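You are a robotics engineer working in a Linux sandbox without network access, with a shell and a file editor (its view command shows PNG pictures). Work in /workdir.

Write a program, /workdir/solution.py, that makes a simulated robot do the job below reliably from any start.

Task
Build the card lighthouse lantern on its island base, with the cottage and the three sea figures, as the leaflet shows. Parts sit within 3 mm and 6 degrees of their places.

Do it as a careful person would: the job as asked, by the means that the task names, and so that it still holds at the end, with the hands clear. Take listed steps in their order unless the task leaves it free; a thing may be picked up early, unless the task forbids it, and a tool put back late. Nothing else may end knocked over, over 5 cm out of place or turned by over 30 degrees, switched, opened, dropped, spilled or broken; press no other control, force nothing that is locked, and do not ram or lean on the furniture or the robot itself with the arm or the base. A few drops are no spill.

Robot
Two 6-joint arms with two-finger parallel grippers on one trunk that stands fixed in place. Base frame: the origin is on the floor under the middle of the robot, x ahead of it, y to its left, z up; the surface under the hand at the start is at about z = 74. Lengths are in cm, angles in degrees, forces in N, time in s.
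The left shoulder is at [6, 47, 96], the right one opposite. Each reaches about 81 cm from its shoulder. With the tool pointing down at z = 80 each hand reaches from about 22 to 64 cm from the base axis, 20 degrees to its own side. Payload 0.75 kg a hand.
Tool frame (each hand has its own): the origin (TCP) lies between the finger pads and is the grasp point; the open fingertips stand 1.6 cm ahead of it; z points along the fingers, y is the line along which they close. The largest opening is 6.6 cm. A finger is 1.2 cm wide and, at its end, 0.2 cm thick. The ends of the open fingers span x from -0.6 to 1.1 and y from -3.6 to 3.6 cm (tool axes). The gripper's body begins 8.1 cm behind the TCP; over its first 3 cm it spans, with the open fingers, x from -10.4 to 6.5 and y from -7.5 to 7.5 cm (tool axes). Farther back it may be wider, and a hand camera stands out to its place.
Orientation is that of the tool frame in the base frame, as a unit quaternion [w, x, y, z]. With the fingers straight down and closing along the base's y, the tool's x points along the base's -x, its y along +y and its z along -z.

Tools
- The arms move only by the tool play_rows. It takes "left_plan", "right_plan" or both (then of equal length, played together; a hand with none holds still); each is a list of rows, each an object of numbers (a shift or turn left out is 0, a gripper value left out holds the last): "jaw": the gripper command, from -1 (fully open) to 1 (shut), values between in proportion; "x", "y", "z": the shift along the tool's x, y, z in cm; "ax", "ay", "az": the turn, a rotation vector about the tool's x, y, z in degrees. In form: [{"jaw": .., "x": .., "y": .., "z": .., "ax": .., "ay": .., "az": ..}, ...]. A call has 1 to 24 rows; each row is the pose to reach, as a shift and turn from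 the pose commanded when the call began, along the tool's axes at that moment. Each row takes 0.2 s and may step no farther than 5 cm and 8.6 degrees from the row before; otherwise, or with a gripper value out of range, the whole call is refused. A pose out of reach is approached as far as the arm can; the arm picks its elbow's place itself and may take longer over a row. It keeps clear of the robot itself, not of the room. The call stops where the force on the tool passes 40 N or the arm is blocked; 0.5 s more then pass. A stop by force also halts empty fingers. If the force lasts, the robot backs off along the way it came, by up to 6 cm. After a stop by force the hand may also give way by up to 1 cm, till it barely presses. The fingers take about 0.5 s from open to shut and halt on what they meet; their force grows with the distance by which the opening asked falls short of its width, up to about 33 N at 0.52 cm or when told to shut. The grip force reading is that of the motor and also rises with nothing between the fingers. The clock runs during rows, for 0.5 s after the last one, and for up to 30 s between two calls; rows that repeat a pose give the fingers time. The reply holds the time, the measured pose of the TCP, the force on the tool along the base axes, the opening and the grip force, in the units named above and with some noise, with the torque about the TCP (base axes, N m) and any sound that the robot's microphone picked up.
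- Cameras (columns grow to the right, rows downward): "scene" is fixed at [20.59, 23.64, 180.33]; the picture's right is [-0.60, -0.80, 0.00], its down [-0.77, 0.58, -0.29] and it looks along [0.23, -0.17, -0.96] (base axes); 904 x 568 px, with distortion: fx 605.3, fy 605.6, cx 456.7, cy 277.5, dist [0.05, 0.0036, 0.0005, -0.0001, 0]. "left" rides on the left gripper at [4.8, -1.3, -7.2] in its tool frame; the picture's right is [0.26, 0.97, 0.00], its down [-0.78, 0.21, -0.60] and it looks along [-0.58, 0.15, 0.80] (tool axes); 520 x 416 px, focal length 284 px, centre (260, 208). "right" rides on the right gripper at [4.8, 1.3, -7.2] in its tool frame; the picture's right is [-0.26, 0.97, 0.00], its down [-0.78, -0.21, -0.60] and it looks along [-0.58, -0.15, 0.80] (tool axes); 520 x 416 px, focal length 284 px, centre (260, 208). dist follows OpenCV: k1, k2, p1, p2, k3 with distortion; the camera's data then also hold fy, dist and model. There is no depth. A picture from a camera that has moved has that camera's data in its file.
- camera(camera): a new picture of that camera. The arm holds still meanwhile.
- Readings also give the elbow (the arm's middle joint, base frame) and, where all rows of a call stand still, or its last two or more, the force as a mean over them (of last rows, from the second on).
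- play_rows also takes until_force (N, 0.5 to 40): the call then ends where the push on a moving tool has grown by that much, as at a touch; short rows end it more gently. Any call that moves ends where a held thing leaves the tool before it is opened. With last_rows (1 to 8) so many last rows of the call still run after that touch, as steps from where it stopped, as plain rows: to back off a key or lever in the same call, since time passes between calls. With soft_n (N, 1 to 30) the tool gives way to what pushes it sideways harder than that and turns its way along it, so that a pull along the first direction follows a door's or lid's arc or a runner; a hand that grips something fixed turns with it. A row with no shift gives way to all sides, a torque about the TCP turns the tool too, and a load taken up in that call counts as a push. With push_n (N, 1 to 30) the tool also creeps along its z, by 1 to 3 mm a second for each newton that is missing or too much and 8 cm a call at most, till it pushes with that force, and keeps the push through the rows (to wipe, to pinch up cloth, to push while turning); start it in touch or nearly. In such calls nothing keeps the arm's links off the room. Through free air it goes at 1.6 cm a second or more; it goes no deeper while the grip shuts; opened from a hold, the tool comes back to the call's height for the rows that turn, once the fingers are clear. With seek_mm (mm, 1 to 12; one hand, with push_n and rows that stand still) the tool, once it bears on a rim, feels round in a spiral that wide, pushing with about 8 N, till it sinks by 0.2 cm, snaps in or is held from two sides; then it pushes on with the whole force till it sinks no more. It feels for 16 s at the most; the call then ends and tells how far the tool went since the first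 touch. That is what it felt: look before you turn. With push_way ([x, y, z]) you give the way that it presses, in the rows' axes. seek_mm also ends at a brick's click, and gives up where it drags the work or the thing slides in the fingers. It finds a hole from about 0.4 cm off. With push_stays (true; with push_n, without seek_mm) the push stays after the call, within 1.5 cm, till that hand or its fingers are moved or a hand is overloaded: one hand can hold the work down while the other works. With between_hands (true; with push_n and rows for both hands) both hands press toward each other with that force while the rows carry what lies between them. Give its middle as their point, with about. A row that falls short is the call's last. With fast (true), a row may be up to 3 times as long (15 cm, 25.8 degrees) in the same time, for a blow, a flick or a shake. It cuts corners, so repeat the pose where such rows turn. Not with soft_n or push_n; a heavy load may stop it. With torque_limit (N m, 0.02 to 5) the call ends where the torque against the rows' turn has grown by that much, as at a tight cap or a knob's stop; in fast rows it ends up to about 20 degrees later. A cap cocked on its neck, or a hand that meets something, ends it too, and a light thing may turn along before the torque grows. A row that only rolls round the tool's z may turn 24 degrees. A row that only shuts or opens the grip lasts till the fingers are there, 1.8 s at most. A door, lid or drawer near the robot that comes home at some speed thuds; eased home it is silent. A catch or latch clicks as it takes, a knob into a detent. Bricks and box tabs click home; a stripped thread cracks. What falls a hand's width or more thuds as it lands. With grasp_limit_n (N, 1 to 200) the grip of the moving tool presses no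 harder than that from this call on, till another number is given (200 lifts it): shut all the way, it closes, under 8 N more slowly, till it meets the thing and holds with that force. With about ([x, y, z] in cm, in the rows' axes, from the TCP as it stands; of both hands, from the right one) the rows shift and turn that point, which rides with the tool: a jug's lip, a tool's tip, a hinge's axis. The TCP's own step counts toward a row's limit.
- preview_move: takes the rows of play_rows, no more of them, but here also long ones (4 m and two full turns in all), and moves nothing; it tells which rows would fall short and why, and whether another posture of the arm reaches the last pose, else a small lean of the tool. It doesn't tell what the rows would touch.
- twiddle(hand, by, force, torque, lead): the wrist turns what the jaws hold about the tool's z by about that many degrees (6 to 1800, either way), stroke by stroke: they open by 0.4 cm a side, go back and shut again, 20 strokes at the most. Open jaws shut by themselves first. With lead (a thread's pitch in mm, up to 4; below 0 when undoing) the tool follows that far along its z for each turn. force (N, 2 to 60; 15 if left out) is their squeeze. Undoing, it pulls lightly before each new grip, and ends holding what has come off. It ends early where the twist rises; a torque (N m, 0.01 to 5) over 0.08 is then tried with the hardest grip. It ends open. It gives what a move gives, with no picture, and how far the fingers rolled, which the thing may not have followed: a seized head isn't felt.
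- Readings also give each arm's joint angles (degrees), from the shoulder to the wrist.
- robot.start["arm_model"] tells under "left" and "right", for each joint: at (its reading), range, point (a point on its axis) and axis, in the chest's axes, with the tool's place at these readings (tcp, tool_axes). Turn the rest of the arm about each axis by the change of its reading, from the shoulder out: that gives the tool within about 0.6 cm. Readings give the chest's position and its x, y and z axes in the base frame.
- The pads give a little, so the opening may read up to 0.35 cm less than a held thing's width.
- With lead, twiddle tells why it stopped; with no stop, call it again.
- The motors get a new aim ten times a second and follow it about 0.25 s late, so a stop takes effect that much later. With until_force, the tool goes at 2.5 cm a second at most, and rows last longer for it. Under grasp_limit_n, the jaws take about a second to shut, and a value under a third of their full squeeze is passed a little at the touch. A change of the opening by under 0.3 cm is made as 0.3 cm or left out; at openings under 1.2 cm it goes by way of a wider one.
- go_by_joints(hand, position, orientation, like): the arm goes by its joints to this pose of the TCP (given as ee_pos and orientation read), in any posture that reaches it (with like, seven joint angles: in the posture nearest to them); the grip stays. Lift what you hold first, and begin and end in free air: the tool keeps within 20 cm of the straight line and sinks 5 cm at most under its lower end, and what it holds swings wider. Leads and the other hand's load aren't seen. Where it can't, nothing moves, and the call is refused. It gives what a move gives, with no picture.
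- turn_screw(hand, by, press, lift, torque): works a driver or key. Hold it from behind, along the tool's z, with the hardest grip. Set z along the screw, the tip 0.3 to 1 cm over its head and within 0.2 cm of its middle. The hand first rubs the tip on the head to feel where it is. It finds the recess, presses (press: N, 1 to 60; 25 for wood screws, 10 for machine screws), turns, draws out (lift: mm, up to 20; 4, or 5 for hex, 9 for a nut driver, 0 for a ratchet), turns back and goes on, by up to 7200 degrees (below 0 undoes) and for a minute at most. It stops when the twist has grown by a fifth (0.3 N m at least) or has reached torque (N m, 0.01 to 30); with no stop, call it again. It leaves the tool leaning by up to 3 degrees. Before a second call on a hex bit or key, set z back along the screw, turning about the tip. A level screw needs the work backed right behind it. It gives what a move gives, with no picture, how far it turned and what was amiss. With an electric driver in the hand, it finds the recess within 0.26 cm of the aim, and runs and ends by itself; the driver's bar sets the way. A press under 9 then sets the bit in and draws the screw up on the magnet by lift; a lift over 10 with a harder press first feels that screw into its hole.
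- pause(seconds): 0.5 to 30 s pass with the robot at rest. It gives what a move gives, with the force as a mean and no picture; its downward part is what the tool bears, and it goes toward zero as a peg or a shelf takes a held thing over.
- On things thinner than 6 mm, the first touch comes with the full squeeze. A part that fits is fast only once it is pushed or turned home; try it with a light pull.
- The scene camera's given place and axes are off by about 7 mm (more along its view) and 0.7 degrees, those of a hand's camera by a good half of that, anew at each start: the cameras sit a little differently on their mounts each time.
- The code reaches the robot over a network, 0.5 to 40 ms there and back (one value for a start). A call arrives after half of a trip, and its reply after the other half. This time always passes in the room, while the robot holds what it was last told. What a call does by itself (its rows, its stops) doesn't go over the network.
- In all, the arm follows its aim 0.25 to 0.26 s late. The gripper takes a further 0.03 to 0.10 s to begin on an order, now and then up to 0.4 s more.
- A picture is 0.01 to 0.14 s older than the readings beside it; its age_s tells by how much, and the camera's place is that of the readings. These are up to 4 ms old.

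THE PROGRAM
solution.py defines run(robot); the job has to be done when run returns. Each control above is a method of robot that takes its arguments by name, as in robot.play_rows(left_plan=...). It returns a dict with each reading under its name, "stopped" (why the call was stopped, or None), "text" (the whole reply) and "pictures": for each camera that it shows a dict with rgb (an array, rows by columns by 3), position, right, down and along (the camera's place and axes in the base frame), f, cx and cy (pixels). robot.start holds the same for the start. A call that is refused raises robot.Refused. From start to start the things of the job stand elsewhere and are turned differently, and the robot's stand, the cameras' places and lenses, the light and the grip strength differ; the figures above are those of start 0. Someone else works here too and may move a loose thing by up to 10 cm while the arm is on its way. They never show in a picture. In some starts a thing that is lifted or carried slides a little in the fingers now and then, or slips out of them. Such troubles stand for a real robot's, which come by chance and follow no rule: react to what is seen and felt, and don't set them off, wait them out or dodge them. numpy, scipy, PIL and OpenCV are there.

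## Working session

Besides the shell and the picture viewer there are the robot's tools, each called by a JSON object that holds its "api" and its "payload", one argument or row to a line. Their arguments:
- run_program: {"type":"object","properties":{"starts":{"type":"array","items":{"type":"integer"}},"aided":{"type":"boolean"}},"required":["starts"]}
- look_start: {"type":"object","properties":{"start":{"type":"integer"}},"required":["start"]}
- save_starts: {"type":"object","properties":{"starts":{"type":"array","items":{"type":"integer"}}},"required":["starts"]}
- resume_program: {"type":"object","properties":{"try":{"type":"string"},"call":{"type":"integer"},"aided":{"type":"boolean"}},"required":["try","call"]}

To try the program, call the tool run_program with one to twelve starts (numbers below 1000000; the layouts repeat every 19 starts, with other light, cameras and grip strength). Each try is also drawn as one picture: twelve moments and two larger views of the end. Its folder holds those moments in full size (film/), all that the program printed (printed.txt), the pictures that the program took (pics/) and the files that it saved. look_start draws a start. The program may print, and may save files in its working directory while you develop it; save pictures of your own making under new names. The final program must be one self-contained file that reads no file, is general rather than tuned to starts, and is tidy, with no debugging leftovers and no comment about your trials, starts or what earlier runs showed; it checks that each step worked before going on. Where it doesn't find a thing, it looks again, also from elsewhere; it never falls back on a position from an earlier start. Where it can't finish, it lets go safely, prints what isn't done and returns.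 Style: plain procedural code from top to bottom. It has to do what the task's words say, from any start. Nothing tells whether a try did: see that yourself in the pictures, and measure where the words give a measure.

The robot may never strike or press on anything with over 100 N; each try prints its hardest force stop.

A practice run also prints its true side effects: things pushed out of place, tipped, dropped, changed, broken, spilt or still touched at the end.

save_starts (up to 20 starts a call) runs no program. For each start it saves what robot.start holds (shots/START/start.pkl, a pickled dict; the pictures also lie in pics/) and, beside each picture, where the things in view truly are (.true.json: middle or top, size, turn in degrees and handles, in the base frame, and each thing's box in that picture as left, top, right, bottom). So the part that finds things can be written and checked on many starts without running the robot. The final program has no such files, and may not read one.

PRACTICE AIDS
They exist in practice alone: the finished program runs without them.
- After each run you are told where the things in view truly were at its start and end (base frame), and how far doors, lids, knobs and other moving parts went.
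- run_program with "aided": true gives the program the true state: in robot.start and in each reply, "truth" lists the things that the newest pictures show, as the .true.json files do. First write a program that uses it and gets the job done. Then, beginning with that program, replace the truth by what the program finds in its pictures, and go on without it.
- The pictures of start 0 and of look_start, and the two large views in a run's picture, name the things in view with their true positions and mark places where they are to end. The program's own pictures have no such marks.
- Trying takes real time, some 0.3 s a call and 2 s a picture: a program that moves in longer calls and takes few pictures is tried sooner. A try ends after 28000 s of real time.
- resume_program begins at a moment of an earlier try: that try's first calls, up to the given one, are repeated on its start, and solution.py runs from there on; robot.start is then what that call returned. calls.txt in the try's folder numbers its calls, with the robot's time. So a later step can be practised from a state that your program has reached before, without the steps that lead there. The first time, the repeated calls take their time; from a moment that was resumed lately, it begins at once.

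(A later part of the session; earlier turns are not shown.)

{"api": "run_program", "payload": {
  "starts": [0,2,5,9],
  "aided": true
}}

```text
start 0: the program ran to its end; ended at 900 s after 693 calls; force stops 0; side effects: none; picture: runs/021_start0/film.png
truly, at the start (base frame, cm): widest tower drum middle [59.7, 20.5, 76.5], turned 91.0 degrees; wide tower drum middle [41.6, 32.8, 76.5], turned -122.0 degrees; medium tower drum middle [66.2, 30.6, 76.1], turned 91.0 degrees; narrow tower drum middle [33.2, 15.8, 76.5], turned 128.0 degrees; narrowest tower drum middle [63.6, 42.6, 75.6], turned 69.0 degrees; tower gallery middle [30.5, 30.7, 75.5], turned 175.0 degrees; battery tea light middle [59.0, 35.7, 76.4], turned -156.0 degrees; lantern glazing middle [35.8, 42.7, 76.0], turned -170.0 degrees; lantern dome middle [46.8, 21.0, 76.8], turned -16.0 degrees; cottage gable middle [60.5, -16.0, 78.5], turned -90.0 degrees; cottage gable middle [60.5, -25.5, 78.5], turned -90.0 degrees; cottage wall middle [53.0, -15.4, 76.9], turned -90.0 degrees; cottage wall middle [53.0, -25.4, 76.9], turned -90.0 degrees; cottage roof middle [39.2, -4.4, 77.4], turned 32.0 degrees; whale figure middle [45.0, -16.2, 77.2], turned -90.0 degrees; seahorse figure middle [45.0, -25.5, 78.1], turned -90.0 degrees
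truly, at the end (base frame, cm): widest tower drum middle [54.7, 9.2, 78.1], turned 89.0 degrees; wide tower drum middle [54.6, 9.2, 80.7], turned 82.0 degrees; medium tower drum middle [54.7, 9.2, 83.3], turned 37.0 degrees; narrow tower drum middle [54.6, 9.2, 85.9], turned -65.0 degrees; narrowest tower drum middle [54.6, 9.2, 88.5], turned 13.0 degrees; tower gallery middle [54.6, 9.3, 90.5], turned -66.0 degrees; lantern glazing middle [54.6, 9.2, 92.5], turned -3.0 degrees; lantern dome middle [54.6, 9.2, 95.8], turned 105.0 degrees; cottage gable middle [55.0, 0.5, 79.1], turned -180.0 degrees; cottage wall middle [52.9, -2.2, 78.5], turned -91.0 degrees; cottage roof middle [54.9, -2.3, 82.6], turned -91.0 degrees; whale figure middle [47.9, 10.4, 77.8], turned -90.0 degrees; seahorse figure middle [47.9, 3.0, 78.7], turned -90.0 degrees; boat figure middle [47.9, -4.8, 78.7], turned -90.0 degrees; lighthouse project board middle [48.0, 3.0, 74.9], turned -90.0 degrees; island base middle [52.5, 3.0, 76.0], turned -90.0 degrees
not seated []

start 2: the program ran to its end; ended at 1196 s after 866 calls; force stops 0; side effects: none; picture: runs/021_start2/film.png
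truly, at the start (base frame, cm): widest tower drum middle [59.8, 18.0, 76.5], turned -90.0 degrees; wide tower drum middle [46.2, 26.6, 76.5], turned 7.0 degrees; medium tower drum middle [37.4, 12.0, 76.5], turned -110.0 degrees; narrow tower drum middle [51.0, 40.3, 75.6], turned -175.0 degrees; narrowest tower drum middle [74.6, 26.8, 75.6], turned -124.0 degrees; tower gallery middle [37.2, 29.5, 75.9], turned 81.0 degrees; battery tea light middle [54.0, 17.0, 76.4], turned -60.0 degrees; lantern glazing middle [61.4, 37.7, 76.0], turned -156.0 degrees; lantern dome middle [34.2, 19.7, 76.8], turned 3.0 degrees; cottage gable middle [60.5, -21.0, 78.5], turned -90.0 degrees; cottage gable middle [60.5, -30.5, 78.5], turned -90.0 degrees; cottage wall middle [53.0, -20.4, 76.9], turned -90.0 degrees; cottage wall middle [53.0, -30.4, 76.9], turned -90.0 degrees; cottage roof middle [32.5, -1.4, 77.4], turned 164.0 degrees; whale figure middle [45.0, -21.2, 77.2], turned -90.0 degrees; seahorse figure middle [45.0, -30.5, 78.1], turned -90.0 degrees
truly, at the end (base frame, cm): widest tower drum middle [54.8, 4.2, 78.1], turned -105.0 degrees; wide tower drum middle [54.8, 4.1, 80.7], turned -132.0 degrees; medium tower drum middle [54.9, 4.2, 83.3], turned 3.0 degrees; narrow tower drum middle [54.9, 4.1, 85.9], turned -54.0 degrees; narrowest tower drum middle [54.9, 4.2, 88.5], turned -112.0 degrees; tower gallery middle [54.8, 4.2, 90.5], turned -121.0 degrees; battery tea light middle [54.8, 4.2, 92.0], turned -5.0 degrees; lantern glazing middle [54.7, 4.2, 92.5], turned 87.0 degrees; lantern dome middle [54.7, 4.3, 95.8], turned -99.0 degrees; cottage gable middle [54.9, -10.0, 79.1], turned 179.0 degrees; cottage gable middle [54.9, -4.5, 79.1], turned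 179.0 degrees; cottage wall middle [52.9, -7.2, 78.5], turned -91.0 degrees; cottage wall middle [56.9, -7.2, 78.5], turned -91.0 degrees; cottage roof middle [32.5, -1.4, 77.4], turned 164.0 degrees; whale figure middle [47.9, 5.4, 77.8], turned -91.0 degrees; seahorse figure middle [47.9, -2.0, 78.7], turned -90.0 degrees
roof it found no way there; nothing moved
roof it found no way there; nothing moved
roof it found no way there; nothing moved
roof it found no way there; nothing moved
roof it found no way there; nothing moved
drum3 things by the drum3 are not where they were
glazing the glazing does not go in
whale the whale does not go in
not seated ['roof']

start 5: the program ran to its end; ended at 786 s after 655 calls; force stops 0; side effects: none; picture: runs/021_start5/film.png
truly, at the start (base frame, cm): widest tower drum middle [47.7, 33.0, 76.1], turned -108.0 degrees; wide tower drum middle [40.1, 14.6, 76.5], turned 115.0 degrees; medium tower drum middle [61.7, 30.8, 76.5], turned -175.0 degrees; narrow tower drum middle [30.5, 12.1, 76.2], turned -101.0 degrees; narrowest tower drum middle [52.2, 14.4, 76.5], turned -132.0 degrees; tower gallery middle [32.4, 25.3, 75.9], turned -87.0 degrees; battery tea light middle [34.0, 38.8, 75.5], turned 33.0 degrees; lantern glazing middle [72.8, 28.7, 76.0], turned -64.0 degrees; lantern dome middle [40.2, 5.1, 76.8], turned 0.0 degrees; cottage gable middle [60.5, -21.0, 78.5], turned -90.0 degrees; cottage gable middle [60.5, -30.5, 78.5], turned -90.0 degrees; cottage wall middle [53.0, -20.4, 76.9], turned -90.0 degrees; cottage wall middle [53.0, -30.4, 76.9], turned -90.0 degrees; cottage roof middle [34.0, -4.2, 77.4], turned 46.0 degrees; whale figure middle [45.0, -21.2, 77.2], turned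 -90.0 degrees; seahorse figure middle [45.0, -30.5, 78.1], turned -90.0 degrees
truly, at the end (base frame, cm): widest tower drum middle [54.7, 4.3, 78.1], turned 114.0 degrees; wide tower drum middle [40.2, 14.7, 76.5], turned 114.0 degrees; medium tower drum middle [61.7, 30.8, 76.5], turned -175.0 degrees; narrow tower drum middle [30.5, 12.1, 76.1], turned -101.0 degrees; narrowest tower drum middle [52.2, 14.4, 76.5], turned -132.0 degrees; tower gallery middle [32.4, 25.3, 75.9], turned -87.0 degrees; battery tea light middle [34.0, 38.8, 75.5], turned 33.0 degrees; lantern glazing middle [72.8, 28.7, 76.0], turned -64.0 degrees; lantern dome middle [40.2, 5.1, 76.8], turned 1.0 degrees; cottage gable middle [55.0, -9.9, 79.1], turned 179.0 degrees; cottage gable middle [55.0, -4.3, 79.1], turned 180.0 degrees; cottage wall middle [53.0, -7.1, 78.5], turned -91.0 degrees; cottage wall middle [57.0, -7.1, 78.5], turned -90.0 degrees; cottage roof middle [55.0, -7.2, 82.6], turned 90.0 degrees; whale figure middle [48.0, 5.5, 77.8], turned -90.0 degrees; seahorse figure middle [48.0, -1.9, 78.7], turned -90.0 degrees
drum1 things by the drum1 are not where they were
drum2 things by the drum2 are not where they were
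drum2 things by the drum2 are not where they were
drum2 the hand did not reach the drum2
drum2 things by the drum2 are not where they were
drum2 things by the drum2 are not where they were
whale the whale does not go in
not seated ['drum2', 'drum3', 'drum4', 'drum5', 'gallery', 'light', 'glazing', 'dome']

start 9: the program ran to its end; ended at 674 s after 501 calls; force stops 0; side effects: none; picture: runs/021_start9/film.png
truly, at the start (base frame, cm): widest tower drum middle [60.3, 27.8, 76.5], turned -145.0 degrees; wide tower drum middle [38.2, 36.4, 75.6], turned -21.0 degrees; medium tower drum middle [71.2, 27.9, 75.6], turned 71.0 degrees; narrow tower drum middle [34.3, 12.5, 76.5], turned -54.0 degrees; narrowest tower drum middle [35.7, 2.6, 76.5], turned -159.0 degrees; tower gallery middle [31.6, 25.7, 75.8], turned -17.0 degrees; battery tea light middle [62.7, -8.4, 76.4], turned -10.0 degrees; lantern glazing middle [59.4, 40.8, 76.0], turned -16.0 degrees; lantern dome middle [49.2, 36.5, 75.9], turned 1.0 degrees; cottage gable middle [60.5, -21.0, 78.5], turned -90.0 degrees; cottage gable middle [60.5, -30.5, 78.5], turned -90.0 degrees; cottage wall middle [53.0, -20.4, 76.9], turned -90.0 degrees; cottage wall middle [53.0, -30.4, 76.9], turned -90.0 degrees; cottage roof middle [33.6, -9.1, 77.4], turned 43.0 degrees; whale figure middle [45.0, -21.1, 77.2], turned -90.0 degrees; seahorse figure middle [45.0, -30.5, 78.1], turned -90.0 degrees
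truly, at the end (base frame, cm): widest tower drum middle [54.7, 4.2, 78.1], turned -145.0 degrees; wide tower drum middle [38.2, 36.4, 75.6], turned -21.0 degrees; medium tower drum middle [71.2, 27.9, 75.6], turned 71.0 degrees; narrow tower drum middle [34.3, 12.5, 76.5], turned -54.0 degrees; narrowest tower drum middle [35.7, 2.6, 76.5], turned -159.0 degrees; tower gallery middle [31.5, 25.7, 75.8], turned -16.0 degrees; battery tea light middle [38.7, 8.0, 76.4], turned 51.0 degrees; lantern glazing middle [59.4, 40.8, 76.0], turned -16.0 degrees; lantern dome middle [49.2, 36.5, 75.9], turned 1.0 degrees; cottage gable middle [54.9, -9.9, 79.1], turned 180.0 degrees; cottage gable middle [54.9, -4.4, 79.1], turned -180.0 degrees; cottage wall middle [52.9, -7.1, 78.5], turned -91.0 degrees; cottage wall middle [56.9, -7.1, 78.5], turned -91.0 degrees; cottage roof middle [54.9, -7.3, 82.6], turned 89.0 degrees; whale figure middle [47.9, 5.4, 77.8], turned -90.0 degrees; seahorse figure middle [47.9, -2.0, 78.7], turned -90.0 degrees
drum2 things by the drum2 are not where they were
drum2 things by the drum2 are not where they were
drum2 things by the drum2 are not where they were
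drum2 things by the drum2 are not where they were
drum2 things by the drum2 are not where they were
not seated ['drum2', 'drum3', 'drum4', 'drum5', 'gallery', 'light', 'glazing', 'dome']
```

```bash
cd /workdir; ls; ls runs | tail -20; wc -l dev/*.py; cat tmp/lg.sh
```

```text
dev
pics
runs
shots
solution.py
start0
tmp
012_start14
013_start14
014_start14
014_start3
015_start14
016_start14
017_start14
018_start14
018_start3
019_start1
019_start14
019_start3
020_start0
020_start1
020_start14
020_start3
021_start0
021_start2
021_start5
021_start9
    11 dev/build.py
    70 dev/calib.py
    31 dev/core.py
    48 dev/full.py
    41 dev/hooks.py
    51 dev/kin0.py
    35 dev/lib0.py
    20 dev/m_all.py
    23 dev/m_rep.py
     5 dev/m_survey.py
    68 dev/p0_head.py
   115 dev/p1_shapes.py
   168 dev/p1b_dims.py
   245 dev/p2_vision.py
   203 dev/p3_arm.py
   322 dev/p4_belief.py
   178 dev/p5_plan.py
   156 dev/p6_grasp.py
   241 dev/p7_work.py
    11 dev/p9_main.py
    89 dev/p9_run.py
  2131 total
#!/bin/bash
# lg.sh run_start [pattern-to-start] [exclude] [end pattern]
IFS=_ read r s <<< "$1"
f=$(ls -d /workdir/runs/$(printf %03d $r)_start${s:-*} | head -1)/log.txt
sed -n "/${2:-PLAN}/,/${4:-END}/{p;/${4:-END}/q}" $f | grep -v -E "${3:- sight | PIC |travel|identify|steer}" | cut -c1-170
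```

```bash
cd /workdir; cat dev/p0_head.py dev/p3_arm.py
```

```text
"""Build the card lighthouse lantern: cottage, tower and sea figures, in the leaflet's order.

Lengths are in cm, angles in degrees, and a pose is a 4 x 4 matrix.  Every part is found by fitting a
model of its shape to the pictures, and is steered to its seat by the camera of the hand that holds it.
"""
import cv2
import numpy as np
from numpy.lib.stride_tricks import sliding_window_view
from scipy.ndimage import gaussian_filter1d
from scipy.spatial import ConvexHull
from scipy.spatial.transform import Rotation

inv, norm = np.linalg.inv, np.linalg.norm
X, Y, Z = np.eye(3)


# ---------------------------------------------------------------- poses

def pose(shift=(0, 0, 0), turn=(0, 0, 0)):
    """The pose of a shift and a rotation vector."""
    T = np.eye(4)
    T[:3, :3] = cv2.Rodrigues(np.radians(np.array(turn, float)))[0]
    T[:3, 3] = shift
    return T


def apply(T, points):
    return np.asarray(points, float) @ T[:3, :3].T + T[:3, 3]


def turn_of(R):
    return np.degrees(Rotation.from_matrix(R[:3, :3]).as_rotvec())


def gap(A, B):
    """Shift and turn, along the base axes, that take pose B to pose A."""
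    return np.r_[A[:3, 3] - B[:3, 3], turn_of(A[:3, :3] @ B[:3, :3].T)]


def nudged(T, step):
    """Pose T after a shift and a turn about its own origin, both along the base axes."""
    return pose(T[:3, 3] + step[:3], step[3:]) @ pose(-T[:3, 3]) @ T


def about(origin, pivot):
    """Turns a small motion about an origin into the same motion about a pivot."""
    H = np.eye(6)
    H[:3, 3:] = np.radians(np.cross(np.eye(3), pivot - origin)).T
    return H


def unit(v):
    return v / (norm(v, axis=-1, keepdims=True) + 1e-12)


def angle(a, b):
    return np.degrees(np.arctan2(norm(np.cross(a, b)), np.dot(a, b)))


def swing(a, b):
    """The shortest rotation vector from direction a to direction b."""
    return unit(np.cross(a, b)) * angle(a, b)


def heading(v):
    return np.degrees(np.arctan2(v[1], v[0]))


# ---------------------------------------------------------------- the arms

LINKS = ((0, 0, 0), (0, 0, 0), (5.95, 0, 30), (0, 0, 30), (0, 0, 0), (0, 0, 0))
AXES = (Z, Y, Y, Z, Y, Z)
WRIST = 19.98
LOWEST = np.array([-120, -60, 27, -150, 12, -170])
HIGHEST = np.array([120, 68, 165, 150, 122, 170])
SAG = np.array([0, -1.6, -.45, 0, 0, 0])
FRICTION = np.array([.14, 1.22, .36, .12, .12, .12])
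LEAST = np.array([.35, .6, .7, .7, .7, .7])
WIDEST = 6.6

hands, things, world = {}, {}, {}


def give_up(reason):
    raise RuntimeError(reason)


def other(hand):
    return hands['left' if hand['side'] == 'right' else 'right']


def chain(hand, q):
    """The tool's pose at these joint angles, and how it moves with each of them."""
    T, joints = pose(hand['shoulder']), []
    for link, axis, turn in zip(LINKS, AXES, q):
        T = T @ pose(link, turn * axis)
        joints.append((T[:3, :3] @ axis, T[:3, 3]))
    T = T @ pose(WRIST * Z)
    axes, points = np.array(joints).swapaxes(0, 1)
    return T, np.c_[np.radians(np.cross(axes, T[:3, 3] - points)), axes].T


def posture(hand, T):
    """The joint angles, elbow up, for a pose of the tool."""
    wrist = T[:3, 3] - WRIST * T[:3, 2] - hand['shoulder']
    span, upper, fore = norm(wrist), norm(LINKS[2]), norm(LINKS[3])
    first, second = (np.degrees(np.arccos(min(1, (a * a + span * span - b * b) / (2 * a * span))))
                     for a, b in ((upper, fore), (fore, upper)))
    slope = heading((wrist[2], norm(wrist[:2])))
    lift = slope - first - heading(LINKS[2][::-2])
    R = (pose(turn=heading(wrist) * Z) @ pose(turn=(slope + second) * Y))[:3, :3].T @ T[:3, :3]
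    return np.array([heading(wrist), lift, slope + second - lift, heading(R[:, 2]),
                     heading((R[2, 2], norm(R[:2, 2]))), heading((-R[2, 0], R[2, 1]))])


def strain(q):
    """How awkward a posture is; infinite where it can't be taken."""
    room = np.minimum(q - LOWEST, HIGHEST - q)
    if room.min() < 0:
        return np.inf
    return (np.maximum(1 - room / [30, 12, 40, 60, 25, 25], 0) ** 2).sum() + (q[3] / 150) ** 2


def misreading(hand, q):
    """How the tool's true pose departs from its reading with each of the arm's unknown errors."""
    T, J = chain(hand, q)
    return np.c_[J, np.r_[T[:3, :3], np.zeros((3, 3))], np.eye(6, 3), np.eye(6)]


def true_tool(hand, q):
    return nudged(chain(hand, q)[0], misreading(hand, q) @ hand['error'])


def posture_for(hand, T):
    """The joint readings at which the tool truly has this pose."""
    q = posture(hand, T)
    for _ in range(2):
        q = posture(hand, nudged(T, -misreading(hand, q) @ hand['error']))
    return q


def refresh():
    """Bring the tools, and what they hold, in line with the readings and the errors known so far."""
    for hand in hands.values():
        hand['tool'] = true_tool(hand, hand['q'])
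        if hand['load']:
            things[hand['load']]['pose'] = hand['tool'] @ hand['grip']


def take_readings(reply):
    """The joint angles as read, improved by the finer reading of the tool's pose."""
    for side, hand in hands.items():
        q = np.delete(reply[side + '_joint angles'], 2) * hand['signs']
        w, *vector = reply[side + '_orientation']
        T = pose(reply[side + '_ee_pos'], np.degrees(Rotation.from_quat([*vector, w]).as_rotvec()))
        reached, J = chain(hand, q)
        q += J.T @ np.linalg.solve(J @ J.T + spread_of(.25, 1.6), gap(T, reached))
        hand.update(q=q, opening=reply[side + '_opening'])
    refresh()


def record(hand, command, reply):
    """Note where a move has left the arm. After a stop its commanded pose is no longer known."""
    take_readings(reply)
    hand['command'] = None if reply['stopped'] else command
    if reply['stopped']:
        note('STOPPED', hand['side'], reply['text'])  #DBG
        give_up(f"the {hand['side']} hand was stopped: {reply['stopped']}")


def glide(hand, command):
    """One even move of all joints, which also makes the commanded pose known."""
    T = chain(hand, command)[0]
    record(hand, command, world['robot'].go_by_joints(
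        hand=hand['side'], position=T[:3, 3].tolist(), like=np.insert(command * hand['signs'], 2, 0).tolist(),
        orientation=np.roll(Rotation.from_matrix(T[:3, :3]).as_quat(), 1).tolist()))


def play(hand, commands, **options):
    """Send joint commands as rows, which count from the pose last commanded."""
    for first in range(0, len(commands), 24):
        batch, origin = commands[first:first + 24], inv(chain(hand, hand['command'])[0])
        steps = [origin @ chain(hand, command)[0] for command in batch]
        rows = [dict(zip(('x', 'y', 'z', 'ax', 'ay', 'az', 'jaw'), map(float, (*T[:3, 3], *turn_of(T), hand['jaw']))))
                for T in steps]
        record(hand, batch[-1], world['robot'].play_rows(**{hand['side'] + '_plan': rows}, **options))


def between(hand, start, end, shift, turn):
    """Postures on the way from one to another, at most so far apart."""
    J = [chain(hand, start + (end - start) * share)[1] @ (end - start) for share in (0, .5, 1)]
    count = int(max(max(norm(j[:3]) / shift, norm(j[3:]) / turn) for j in J)) + 1
    return list(np.linspace(start, end, count + 1)[1:])


def drive(hand, path, pace=3.5):
    """Go through postures. Each joint's command leads it by the friction that it has to overcome."""
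    commands, before, way = [hand['command']], hand['q'], np.zeros(6)
    for q in path:
        for point in between(hand, before, q, pace, 2.2 * pace):
            way = np.where(abs(q - before) > .15, np.sign(q - before), way)
            commands += between(hand, commands[-1], point + hand['sag'] + way * FRICTION, 4.5, 7.9)
        before = q
    play(hand, commands[1:])


def astray(hand, T, focus):
    """The way, along its own axes, that a frame on the tool has yet to go until the tool is at pose T."""
    return (inv(hand['tool'] @ focus) @ T @ focus)[:3, 3]


def come_in(hand, T, way=Z, length=1.5):
    """Back off with all joints and come to a pose in one move, which repeats closely in spite of friction."""
    goal, near, back = (posture_for(hand, pose(distance * way) @ T) for distance in (0, 1.5, length))
    side = np.sign(near - goal + .3 * LEAST)
    back = goal + side * np.maximum(side * (back - goal), LEAST)
    glide(hand, back + hand['sag'] + np.sign(back - hand['q']) * FRICTION)
    glide(hand, goal + hand['sag'] - side * FRICTION)
    return goal - hand['q']


def steer(hand, T, focus, tolerance, way=Z):
    """Come in to a pose, adding a share of each miss to the commands, until a frame on the tool is within tolerance."""
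    for gain in (.8, .6, .5, .4, .4, .4):
        hand['sag'] = np.clip(hand['sag'] + gain * come_in(hand, T, way), SAG - 2, SAG + 2)
        note('   steer', astray(hand, T, focus), hand['sag'] - SAG)  #DBG
        if norm(astray(hand, T, focus) / tolerance) < 1:
            break


def creep(hand, shift, point):
    """Shift a point on the tool along a straight line. Joints with little way to go would stick: others stand in."""
    start = hand['q']
    shares = np.linspace(0, 1, int(norm(shift) / .45) + 2)
    path = np.array([posture_for(hand, pose(share * shift) @ hand['tool']) for share in shares]) - start
    idle = abs(path[-1]) < np.minimum(LEAST, .5 * abs(path[-1, 1:3]).max())
    idle[[0, 4]] = False
    J = np.diag([1, 1, 1, .05, .05, .05]) @ about(hand['tool'][:3, 3], point) @ chain(hand, start)[1]
    path[:, ~idle] += path[:, idle] @ (np.linalg.pinv(J[:, ~idle]) @ J[:, idle]).T
    path[:, idle] = 0
    commands = start + path + hand['sag'] + np.clip(path[-1] / .06, -1, 1) * FRICTION
    play(hand, between(hand, hand['command'], commands[0], 3, 6) + list(commands[1:]))


def leverage(hand, point):
    """How a point on the tool moves with each degree of each joint."""
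    return (about(hand['tool'][:3, 3], point) @ chain(hand, hand['q'])[1])[:3]


def slant(hand, point):
    """The way that a point on the tool goes while the shoulder alone raises it by 1 cm."""
    return leverage(hand, point)[:, 1] / leverage(hand, point)[2, 1]


def ease(hand, shift, point):
    """Shift a point on the tool a little by waist, shoulder and wrist. Friction holds the elbow, which would jump."""
    for joints in ([0, 1, 4], [0, 1]):
        J, step = leverage(hand, point)[:, joints], np.zeros(6)
        step[joints] = np.linalg.solve(J.T @ J + .002 * np.eye(len(joints)), J.T @ shift)
        if abs(step[4]) > .25:
            break
    before = hand['q']  #DBG
    glide(hand, hand['q'] + hand['sag'] + step + np.clip(step / .03, -1, 1) * FRICTION)
    note('    ease', step, hand['q'] - before - step)  #DBG


def set_jaws(hand, opening, force=200):
    hand['jaw'] = float(np.clip(1 - 2 * opening / WIDEST, -1, 1))
    play(hand, [hand['command']] * (7 if opening == 0 else 3), grasp_limit_n=force)
```

```bash
cd /workdir; cat dev/p4_belief.py
```

```text
# ---------------------------------------------------------------- what is where

CARDS = ('gable', 'wall', 'whale', 'seahorse', 'boat')
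ROUND = ('drum1', 'drum2', 'drum3', 'drum4', 'drum5', 'gallery', 'light', 'glazing', 'dome')
LATTICED = ('gallery', 'glazing')
STEPS = ('gable a', 'gable b', 'wall a', 'wall b', 'roof') + ROUND + CARDS[2:]
ARM_DOUBT = np.repeat([1.3, .15, .3, .07, .25], [6, 3, 3, 3, 3])
ROWS = {name: slice(36 + 6 * k, 42 + 6 * k) for k, name in enumerate(('island',) + STEPS)}
ROWS.update(left=slice(0, 18), right=slice(18, 36))


def kind_of(name):
    return name.split()[0]


def middle(name):
    return apply(things[name]['pose'], things[name]['shape']['centre'])


def believe(name, T, shift, turn):
    """Start afresh with a thing at this pose, uncertain by so much along its own axes."""
    things.setdefault(name, dict(shape=SHAPES[kind_of(name)], name=name))['pose'] = T
    world['spread'][ROWS[name]] = world['spread'][:, ROWS[name]] = 0
    doubt(name, shift, turn)


def forget(name):
    """Strike out a thing that is not where it was believed to be; the search for it begins there."""
    note('FORGET', name, middle(name), truth(name))  #DBG
    world['leads'].append(middle(name) * (1, 1, 0) + MAT * Z)
    del things[name]


def doubt(name, shift, turn):
    world['spread'][ROWS[name], ROWS[name]] += spread_of(shift, turn)


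def doubt_grip(hand, scale=1):
    """A held part may have slid and turned between the pads, but hardly across them."""
    across = (.025, .6) if kind_of(hand['load']) in CARDS else (.04, 1.5)
    spread = spread_of((.12 * scale, across[0], .12 * scale), (across[1], 2.5 * scale, across[1]))
    H = np.kron(np.eye(2), hand['grip'][:3, :3].T) @ about(CONTACT, hand['grip'][:3, 3])
    world['spread'][ROWS[hand['load']], ROWS[hand['load']]] += H @ spread @ H.T


def ground(points):
    """The height of the table, the mat, the island or the leaning leaflet at these points."""
    if 'island' not in things:
        return np.full(np.shape(points)[:-1], MAT)
    x, y, _ = np.moveaxis(apply(inv(things['island']['pose']), points), -1, 0)
    height = np.where((MAT_EDGES[0] < x) & (x < MAT_EDGES[1]) & (MAT_EDGES[2] < y) & (y < MAT_EDGES[3]), MAT, TABLE)
    height = height + DECK * ((abs(x) < ISLAND[0]) & (abs(y) < ISLAND[1]))
    slope = np.clip((x - LEAFLET['x']) / LEAFLET['dx'], 0, 1) * (LEAFLET['z1'] - LEAFLET['z0'])
    return height + slope * ((LEAFLET['y0'] < y) & (y < LEAFLET['y1']))


def gripper(T, opening):
    return [body(SHAPES[part + side], T @ pose(sign * opening / 2 * Y))
            for part in ('finger_', 'knuckle_') for side, sign in (('a', 1), ('b', -1))]


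def holder_of(kind):
    return 'long_holder' if kind == 'wall' else 'holder'


def holders():
    """The card holders as (kind, pose, the card that stands in it)."""
    return [(holder_of(kind_of(name)), thing['pose'], name) for name, thing in things.items() if thing.get('racked')
            ] + world['empty holders']


def furniture():
    bodies = [body(SHAPES['table'], pose())] + [body(SHAPES[kind], T, name) for kind, T, name in holders()]
    if 'island' in things:
        T = things['island']['pose']
        bodies += [body(SHAPES['mat'], T, 'island'), body(SHAPES['leaflet'], T)]
    return bodies


def scenery(hand, tool=None):
    """All that this hand's camera may show."""
    far = other(hand)
    return (list(things.values()) + furniture() + gripper(hand['tool'] if tool is None else tool, hand['opening'])
            + gripper(far['tool'], far['opening']) + [body(SHAPES['palm'], far['tool'])])


def find_mount(hand, view):
    """Correct the camera's place on the hand by the outline of the fingers."""
    grey = dict(view, image=np.repeat(view['image'].max(-1, keepdims=True), 3, -1), pose=hand['mount'])
    fingers = gripper(pose(), hand['opening'])
    found = fit(grey, fingers[:2], fingers[2:], hand['mount'][:3, 3], hand['mount_spread'])
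    if found['share'] > .6:
        hand['mount'] = inv(found['motion']) @ hand['mount']
        hand['mount_spread'] = found['spread'] + spread_of(.01, .02)
    note('mount', hand['side'], found['share'], found['step'])  #DBG


def snap(hand):
    """Take a picture. The arm's errors change with its posture, so they are less sure than at the last one."""
    view = view_of(world['robot'].camera(camera=hand['side'])['pictures'][hand['side']])
    if hand['opening'] > 6.4 and hand['mount_spread'][0, 0] > .02 ** 2:
        find_mount(hand, view)
    for arm in hands.values():
        kept = np.r_[np.ones(12), np.full(6, np.exp(-norm(arm['q'] - arm['seen_at']) / 60))]
        rows = ROWS[arm['side']]
        arm['error'] *= kept
        arm['seen_at'] = arm['q']
        world['spread'][rows] *= kept[:, None]
        world['spread'][:, rows] *= kept
        world['spread'][rows, rows] += np.diag((1 - kept ** 2) * ARM_DOUBT ** 2 + np.repeat([0, .012, .04], [12, 3, 3]) ** 2)
    refresh()
    view.update(pose=hand['tool'] @ hand['mount'], hand=hand)
    expose(view, scenery(hand))
    keep(view)  #DBG
    return view


def influence(name, hand, pivot):
    """How each unknown moves a thing, about the pivot, against the camera of a hand."""
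    H = np.zeros((6, len(world['spread'])))
    T = things[name]['pose']
    H[:, ROWS[name]] = about(T[:3, 3], pivot) @ np.kron(np.eye(2), T[:3, :3])
    for arm in hands.values():
        share = (arm['load'] == name) - (arm is hand)
        H[:, ROWS[arm['side']]] = share * about(arm['tool'][:3, 3], pivot) @ misreading(arm, arm['q'])
    return H


def correct(change):
    for hand in hands.values():
        hand['error'] += change[ROWS[hand['side']]]
        if hand['load']:
            hand['grip'] = hand['grip'] @ pose(*np.split(change[ROWS[hand['load']]], 2))
    for name, thing in things.items():
        thing['pose'] = thing['pose'] @ pose(*np.split(change[ROWS[name]], 2))
    refresh()


def learn(H, information, pull, bias):
    """A step of the Kalman filter over all things and both arms, with the measurement in information form."""
    gain = world['spread'] @ H.T @ inv(np.eye(6) + information @ (bias + H @ world['spread'] @ H.T))
    world['spread'] -= gain @ information @ H @ world['spread']
    world['spread'] = (world['spread'] + world['spread'].T) / 2
    correct(gain @ pull)


def pin(name, T, shift, turn):
    """Learn that a thing rests at this pose, give or take so much along its own axes."""
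    offset, information = inv(things[name]['pose']) @ T, inv(spread_of(shift, turn))
    learn(np.eye(len(world['spread']))[ROWS[name]], information,
          information @ np.r_[offset[:3, 3], turn_of(offset)], np.zeros((6, 6)))


def sight(view, name):
    """Fit a thing to the picture, and learn from it about the thing and the arms.

    Returns whether it is there, or None if the picture can't show it.
    """
    hand, pivot = view['hand'], middle(name)
    view['pose'] = hand['tool'] @ hand['mount']
    bodies = scenery(hand)
    movers, others = [b for b in bodies if b['name'] == name], [b for b in bodies if b['name'] != name]
    visible = len(outline(view, movers, others, 4, PROFILE[::5])[0])
    if visible < 14:
        return None
    H = influence(name, hand, pivot)
    expected = H @ world['spread'] @ H.T
    spread = 2.5 * expected + spread_of(.04, .2)
    ray = pivot - view['pose'][:3, 3]
    blur = np.sqrt(np.trace(spread[:3, :3]) + np.trace(spread[3:, 3:]) * np.radians(things[name]['shape']['radius'] / 2) ** 2)
    found = fit(view, movers, others, pivot, spread, blur * view['f'] / norm(ray) > 4)
    note('  sight', hand['side'], name, found['share'], found['count'], found['step'], 'sd', np.sqrt(np.diag(expected)))  #DBG
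    surprise = found['step'] @ np.linalg.solve(4 * expected + spread_of(.12, 1.5), found['step'])
    if found['share'] < (.45 if name in LATTICED else .6) or found['count'] < 12 or surprise > 14:
        if surprise > 14: note('  SURPRISE', name, surprise)  #DBG
        return False if visible >= 30 else None
    information = inv(found['spread'])
    bias = spread_of(.012, .08 if name == 'island' else .3)
    bias[:3, :3] += np.outer(ray, ray) * (.001 if name == 'island' else .004) ** 2
    learn(H, information - inv(spread), information @ found['step'], bias)
    view['pose'] = hand['tool'] @ hand['mount']
    return True


def confirm(views, name):
    """Whether the pictures show a thing at or near the pose believed, or None if they can't tell."""
    for slack in (0, .3):
        doubt(name, slack, 20 * slack)
        verdicts = [sight(view, name) for view in views]
        if any(verdicts):
            return True
    return False if False in verdicts else None


def look(hand):
    """A picture, with the camera's pose corrected by the island where that shows."""
    view = snap(hand)
    if 'island' in things:
        sight(view, 'island')
    return view


# ---------------------------------------------------------------- searching

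MARKS = dict(sea=('island',), navy=('gallery', 'glazing', 'roof'), red=('drum1', 'drum3', 'drum5', 'dome'),
             gable=('gable',), whale=('whale',), amber=('seahorse',), wall=('wall', 'boat'), white=('drum2', 'drum4'),
             yellow=('light',))
PLAIN = ('table', 'mat', 'tan', 'finger', 'sand')


def patches(view, paint):
    """Places on the bench, the boldest first, where a paint shows that no known thing accounts for."""
    grid = np.stack(np.meshgrid(np.arange(20, 86, .25), np.arange(-58, 62, .25), [MAT + 1.8]), -1)[:, :, 0]
    pixels, depth = project(view, grid)
    near = in_frame(view, pixels, 2) & (depth > 3) & (norm(grid - view['pose'][:3, 3], axis=-1) < 52)
    seen = tint(sample(cv2.GaussianBlur(view['image'], (0, 0), .8), pixels)[near] / view['gain'])
    miss = norm(seen[:, None] - tint(COLOURS[[PAINT_NAMES.index(p) for p in (paint,) + PLAIN]] * .8), axis=-1)
    near[near] = (miss.argmin(1) == 0) & (miss[:, 0] < .12 + .25 * norm(tint(np.float32(PAINT[paint]))[:2]))
    around = np.array([[0, 0], [3, 0], [-3, 0], [0, 3], [0, -3]])
    shown = cast(view, pixels[near][:, None] + around, scenery(view['hand']))[2]
    near[near] = np.isin(shown, [PAINT_NAMES.index(p) for p in ('table', 'mat', 'wood')]).all(1)
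    density = cv2.GaussianBlur(near.astype(np.float32), (0, 0), 16 if paint == 'sea' else 4.5)
    places = []
    while density.max() > .1 and len(places) < 6:
        places.append(grid.reshape(-1, 3)[density.argmax()])
        density[norm(grid - places[-1], axis=-1) < (12 if paint == 'sea' else 4)] = 0
    return places


def attitudes(kind, tumbled):
    """The ways in which a kind of thing may rest: its turn, and how unsure that is."""
    if kind == 'island':
        return [(pose(turn=yaw * Z), (.7, .7, 12)) for yaw in (0, 30, -30)]
    if kind in CARDS:
        return [(pose(turn=turn_of(things['island']['pose'])), (1, 1.5, 5))]
    if kind == 'roof':
        return [(pose(turn=yaw * Z), (4, 4, 12)) for yaw in range(0, 180, 30)]
    if not tumbled:
        return [(pose(), (9, 9, .5))]
    return [(pose(turn=yaw * Z) @ pose(turn=tilt * Y), (12, 12, 16))
            for tilt, count in ((28, 4), (90, 8), (180, 1)) for yaw in np.arange(count) * 360 / count]


def identify(view, kinds, place, tumbled):
    """The kind of thing, and the pose, that account best for a patch of paint. A close call scores nothing."""
    bodies, results = scenery(view['hand']), []
    for kind in kinds:
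        shape = SHAPES[kind]
        for T, turn in attitudes(kind, tumbled):
            floor = MAT if kind == 'island' else ground(place)
            height = shape['centre'][2] * T[2, 2] - apply(T, shape['points'])[:, 2].min()
            ray = place - view['pose'][:3, 3]
            pivot = place + ray * (floor + height - place[2]) / ray[2]
            T = pose(pivot - apply(T, shape['centre'])) @ T
            reach = 3 if kind == 'island' else 1.1
            for spread in (spread_of((reach, reach, .3), turn), spread_of((.3, .3, .25), np.divide(turn, 2))):
                movers = [body(shape, T)] + [body(SHAPES[holder_of(kind)], T)] * (kind in CARDS)
                found = fit(view, movers, bodies, apply(T, shape['centre']), spread)
                T = found['motion'] @ T
                if found['share'] < .25:
                    break
            corners = apply(T, shape['points'])
            afloat = 0 if kind == 'island' else abs((corners[:, 2] - ground(corners)).min())
            score = found['share'] * found['count'] / (found['count'] + 10) / (1 + (afloat / 2.2) ** 4)
            results.append((score, kind, T))
    score, kind, T = max(results, key=lambda result: result[0])
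    rival = max((result[0] for result in results if result[1] != kind), default=0)
    note('  identify', place, tumbled, kind, score, rival)  #DBG
    return score * (score > rival + .12), kind, T


def missing():
    return [name for name in ('island',) + STEPS if name not in things]


def overlaps(kind, T, name):
    """Whether a thing of this kind at pose T would stand in a known one."""
    theirs = apply(things[name]['pose'], things[name]['shape']['points'][::7])
    return norm(theirs[:, :2] - apply(T, SHAPES[kind]['centre'])[:2], axis=1).min() < (2.5 if kind in CARDS else 1)


def discover(view, tumbled=False):
    """Search a picture for the things that are still missing."""
    for paint, kinds in MARKS.items():
        if not any(kind_of(name) in kinds for name in missing()) or (paint != 'sea' and 'island' in missing()):
            continue
        for place in patches(view, paint):
            explained = cast(view, project(view, place[None])[0], list(things.values()))[3][0] >= 0
            if explained or (kinds[0] in CARDS and ground(place) != MAT and place[1] > 0):
                continue
            score, kind, T = identify(view, kinds, place, tumbled and kinds[0] in ROUND)
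            if score < .55 or any(overlaps(kind, T, name) for name in things if name != 'island'):
                continue
            names = [name for name in ('island',) + STEPS if kind_of(name) == kind]
            name = min(names, key=lambda n: things[n]['score'] if n in things else 0)
            if name in things and things[name]['score'] > score - .05:
                continue
            if name == 'island':
                believe(name, pose((*T[:2, 3], MAT), heading(T[:, 0]) * Z), (.7, .7, .01), (.03, .03, 2))
            else:
                believe(name, T, *(((.3, .3, .05), (.5, 1, 2)) if kind in CARDS else (.35, 4)))
            things[name].update(score=score, racked=kind in CARDS)
            sight(view, name)
            if name == 'island':
                expose(view, scenery(view['hand']))
                break


def loose():
    """The parts that lie about."""
    held = [hand['load'] for hand in hands.values()]
    return [name for name in STEPS if name in things and name not in held and not things[name].get('seated')]


def review(view):
    """Check that the loose parts in a picture are still there, and look for any that aren't."""
    for name in loose():
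        if norm(middle(name) - view['pose'][:3, 3]) < 36 and confirm([view], name) is False:
            forget(name)
    discover(view)
```

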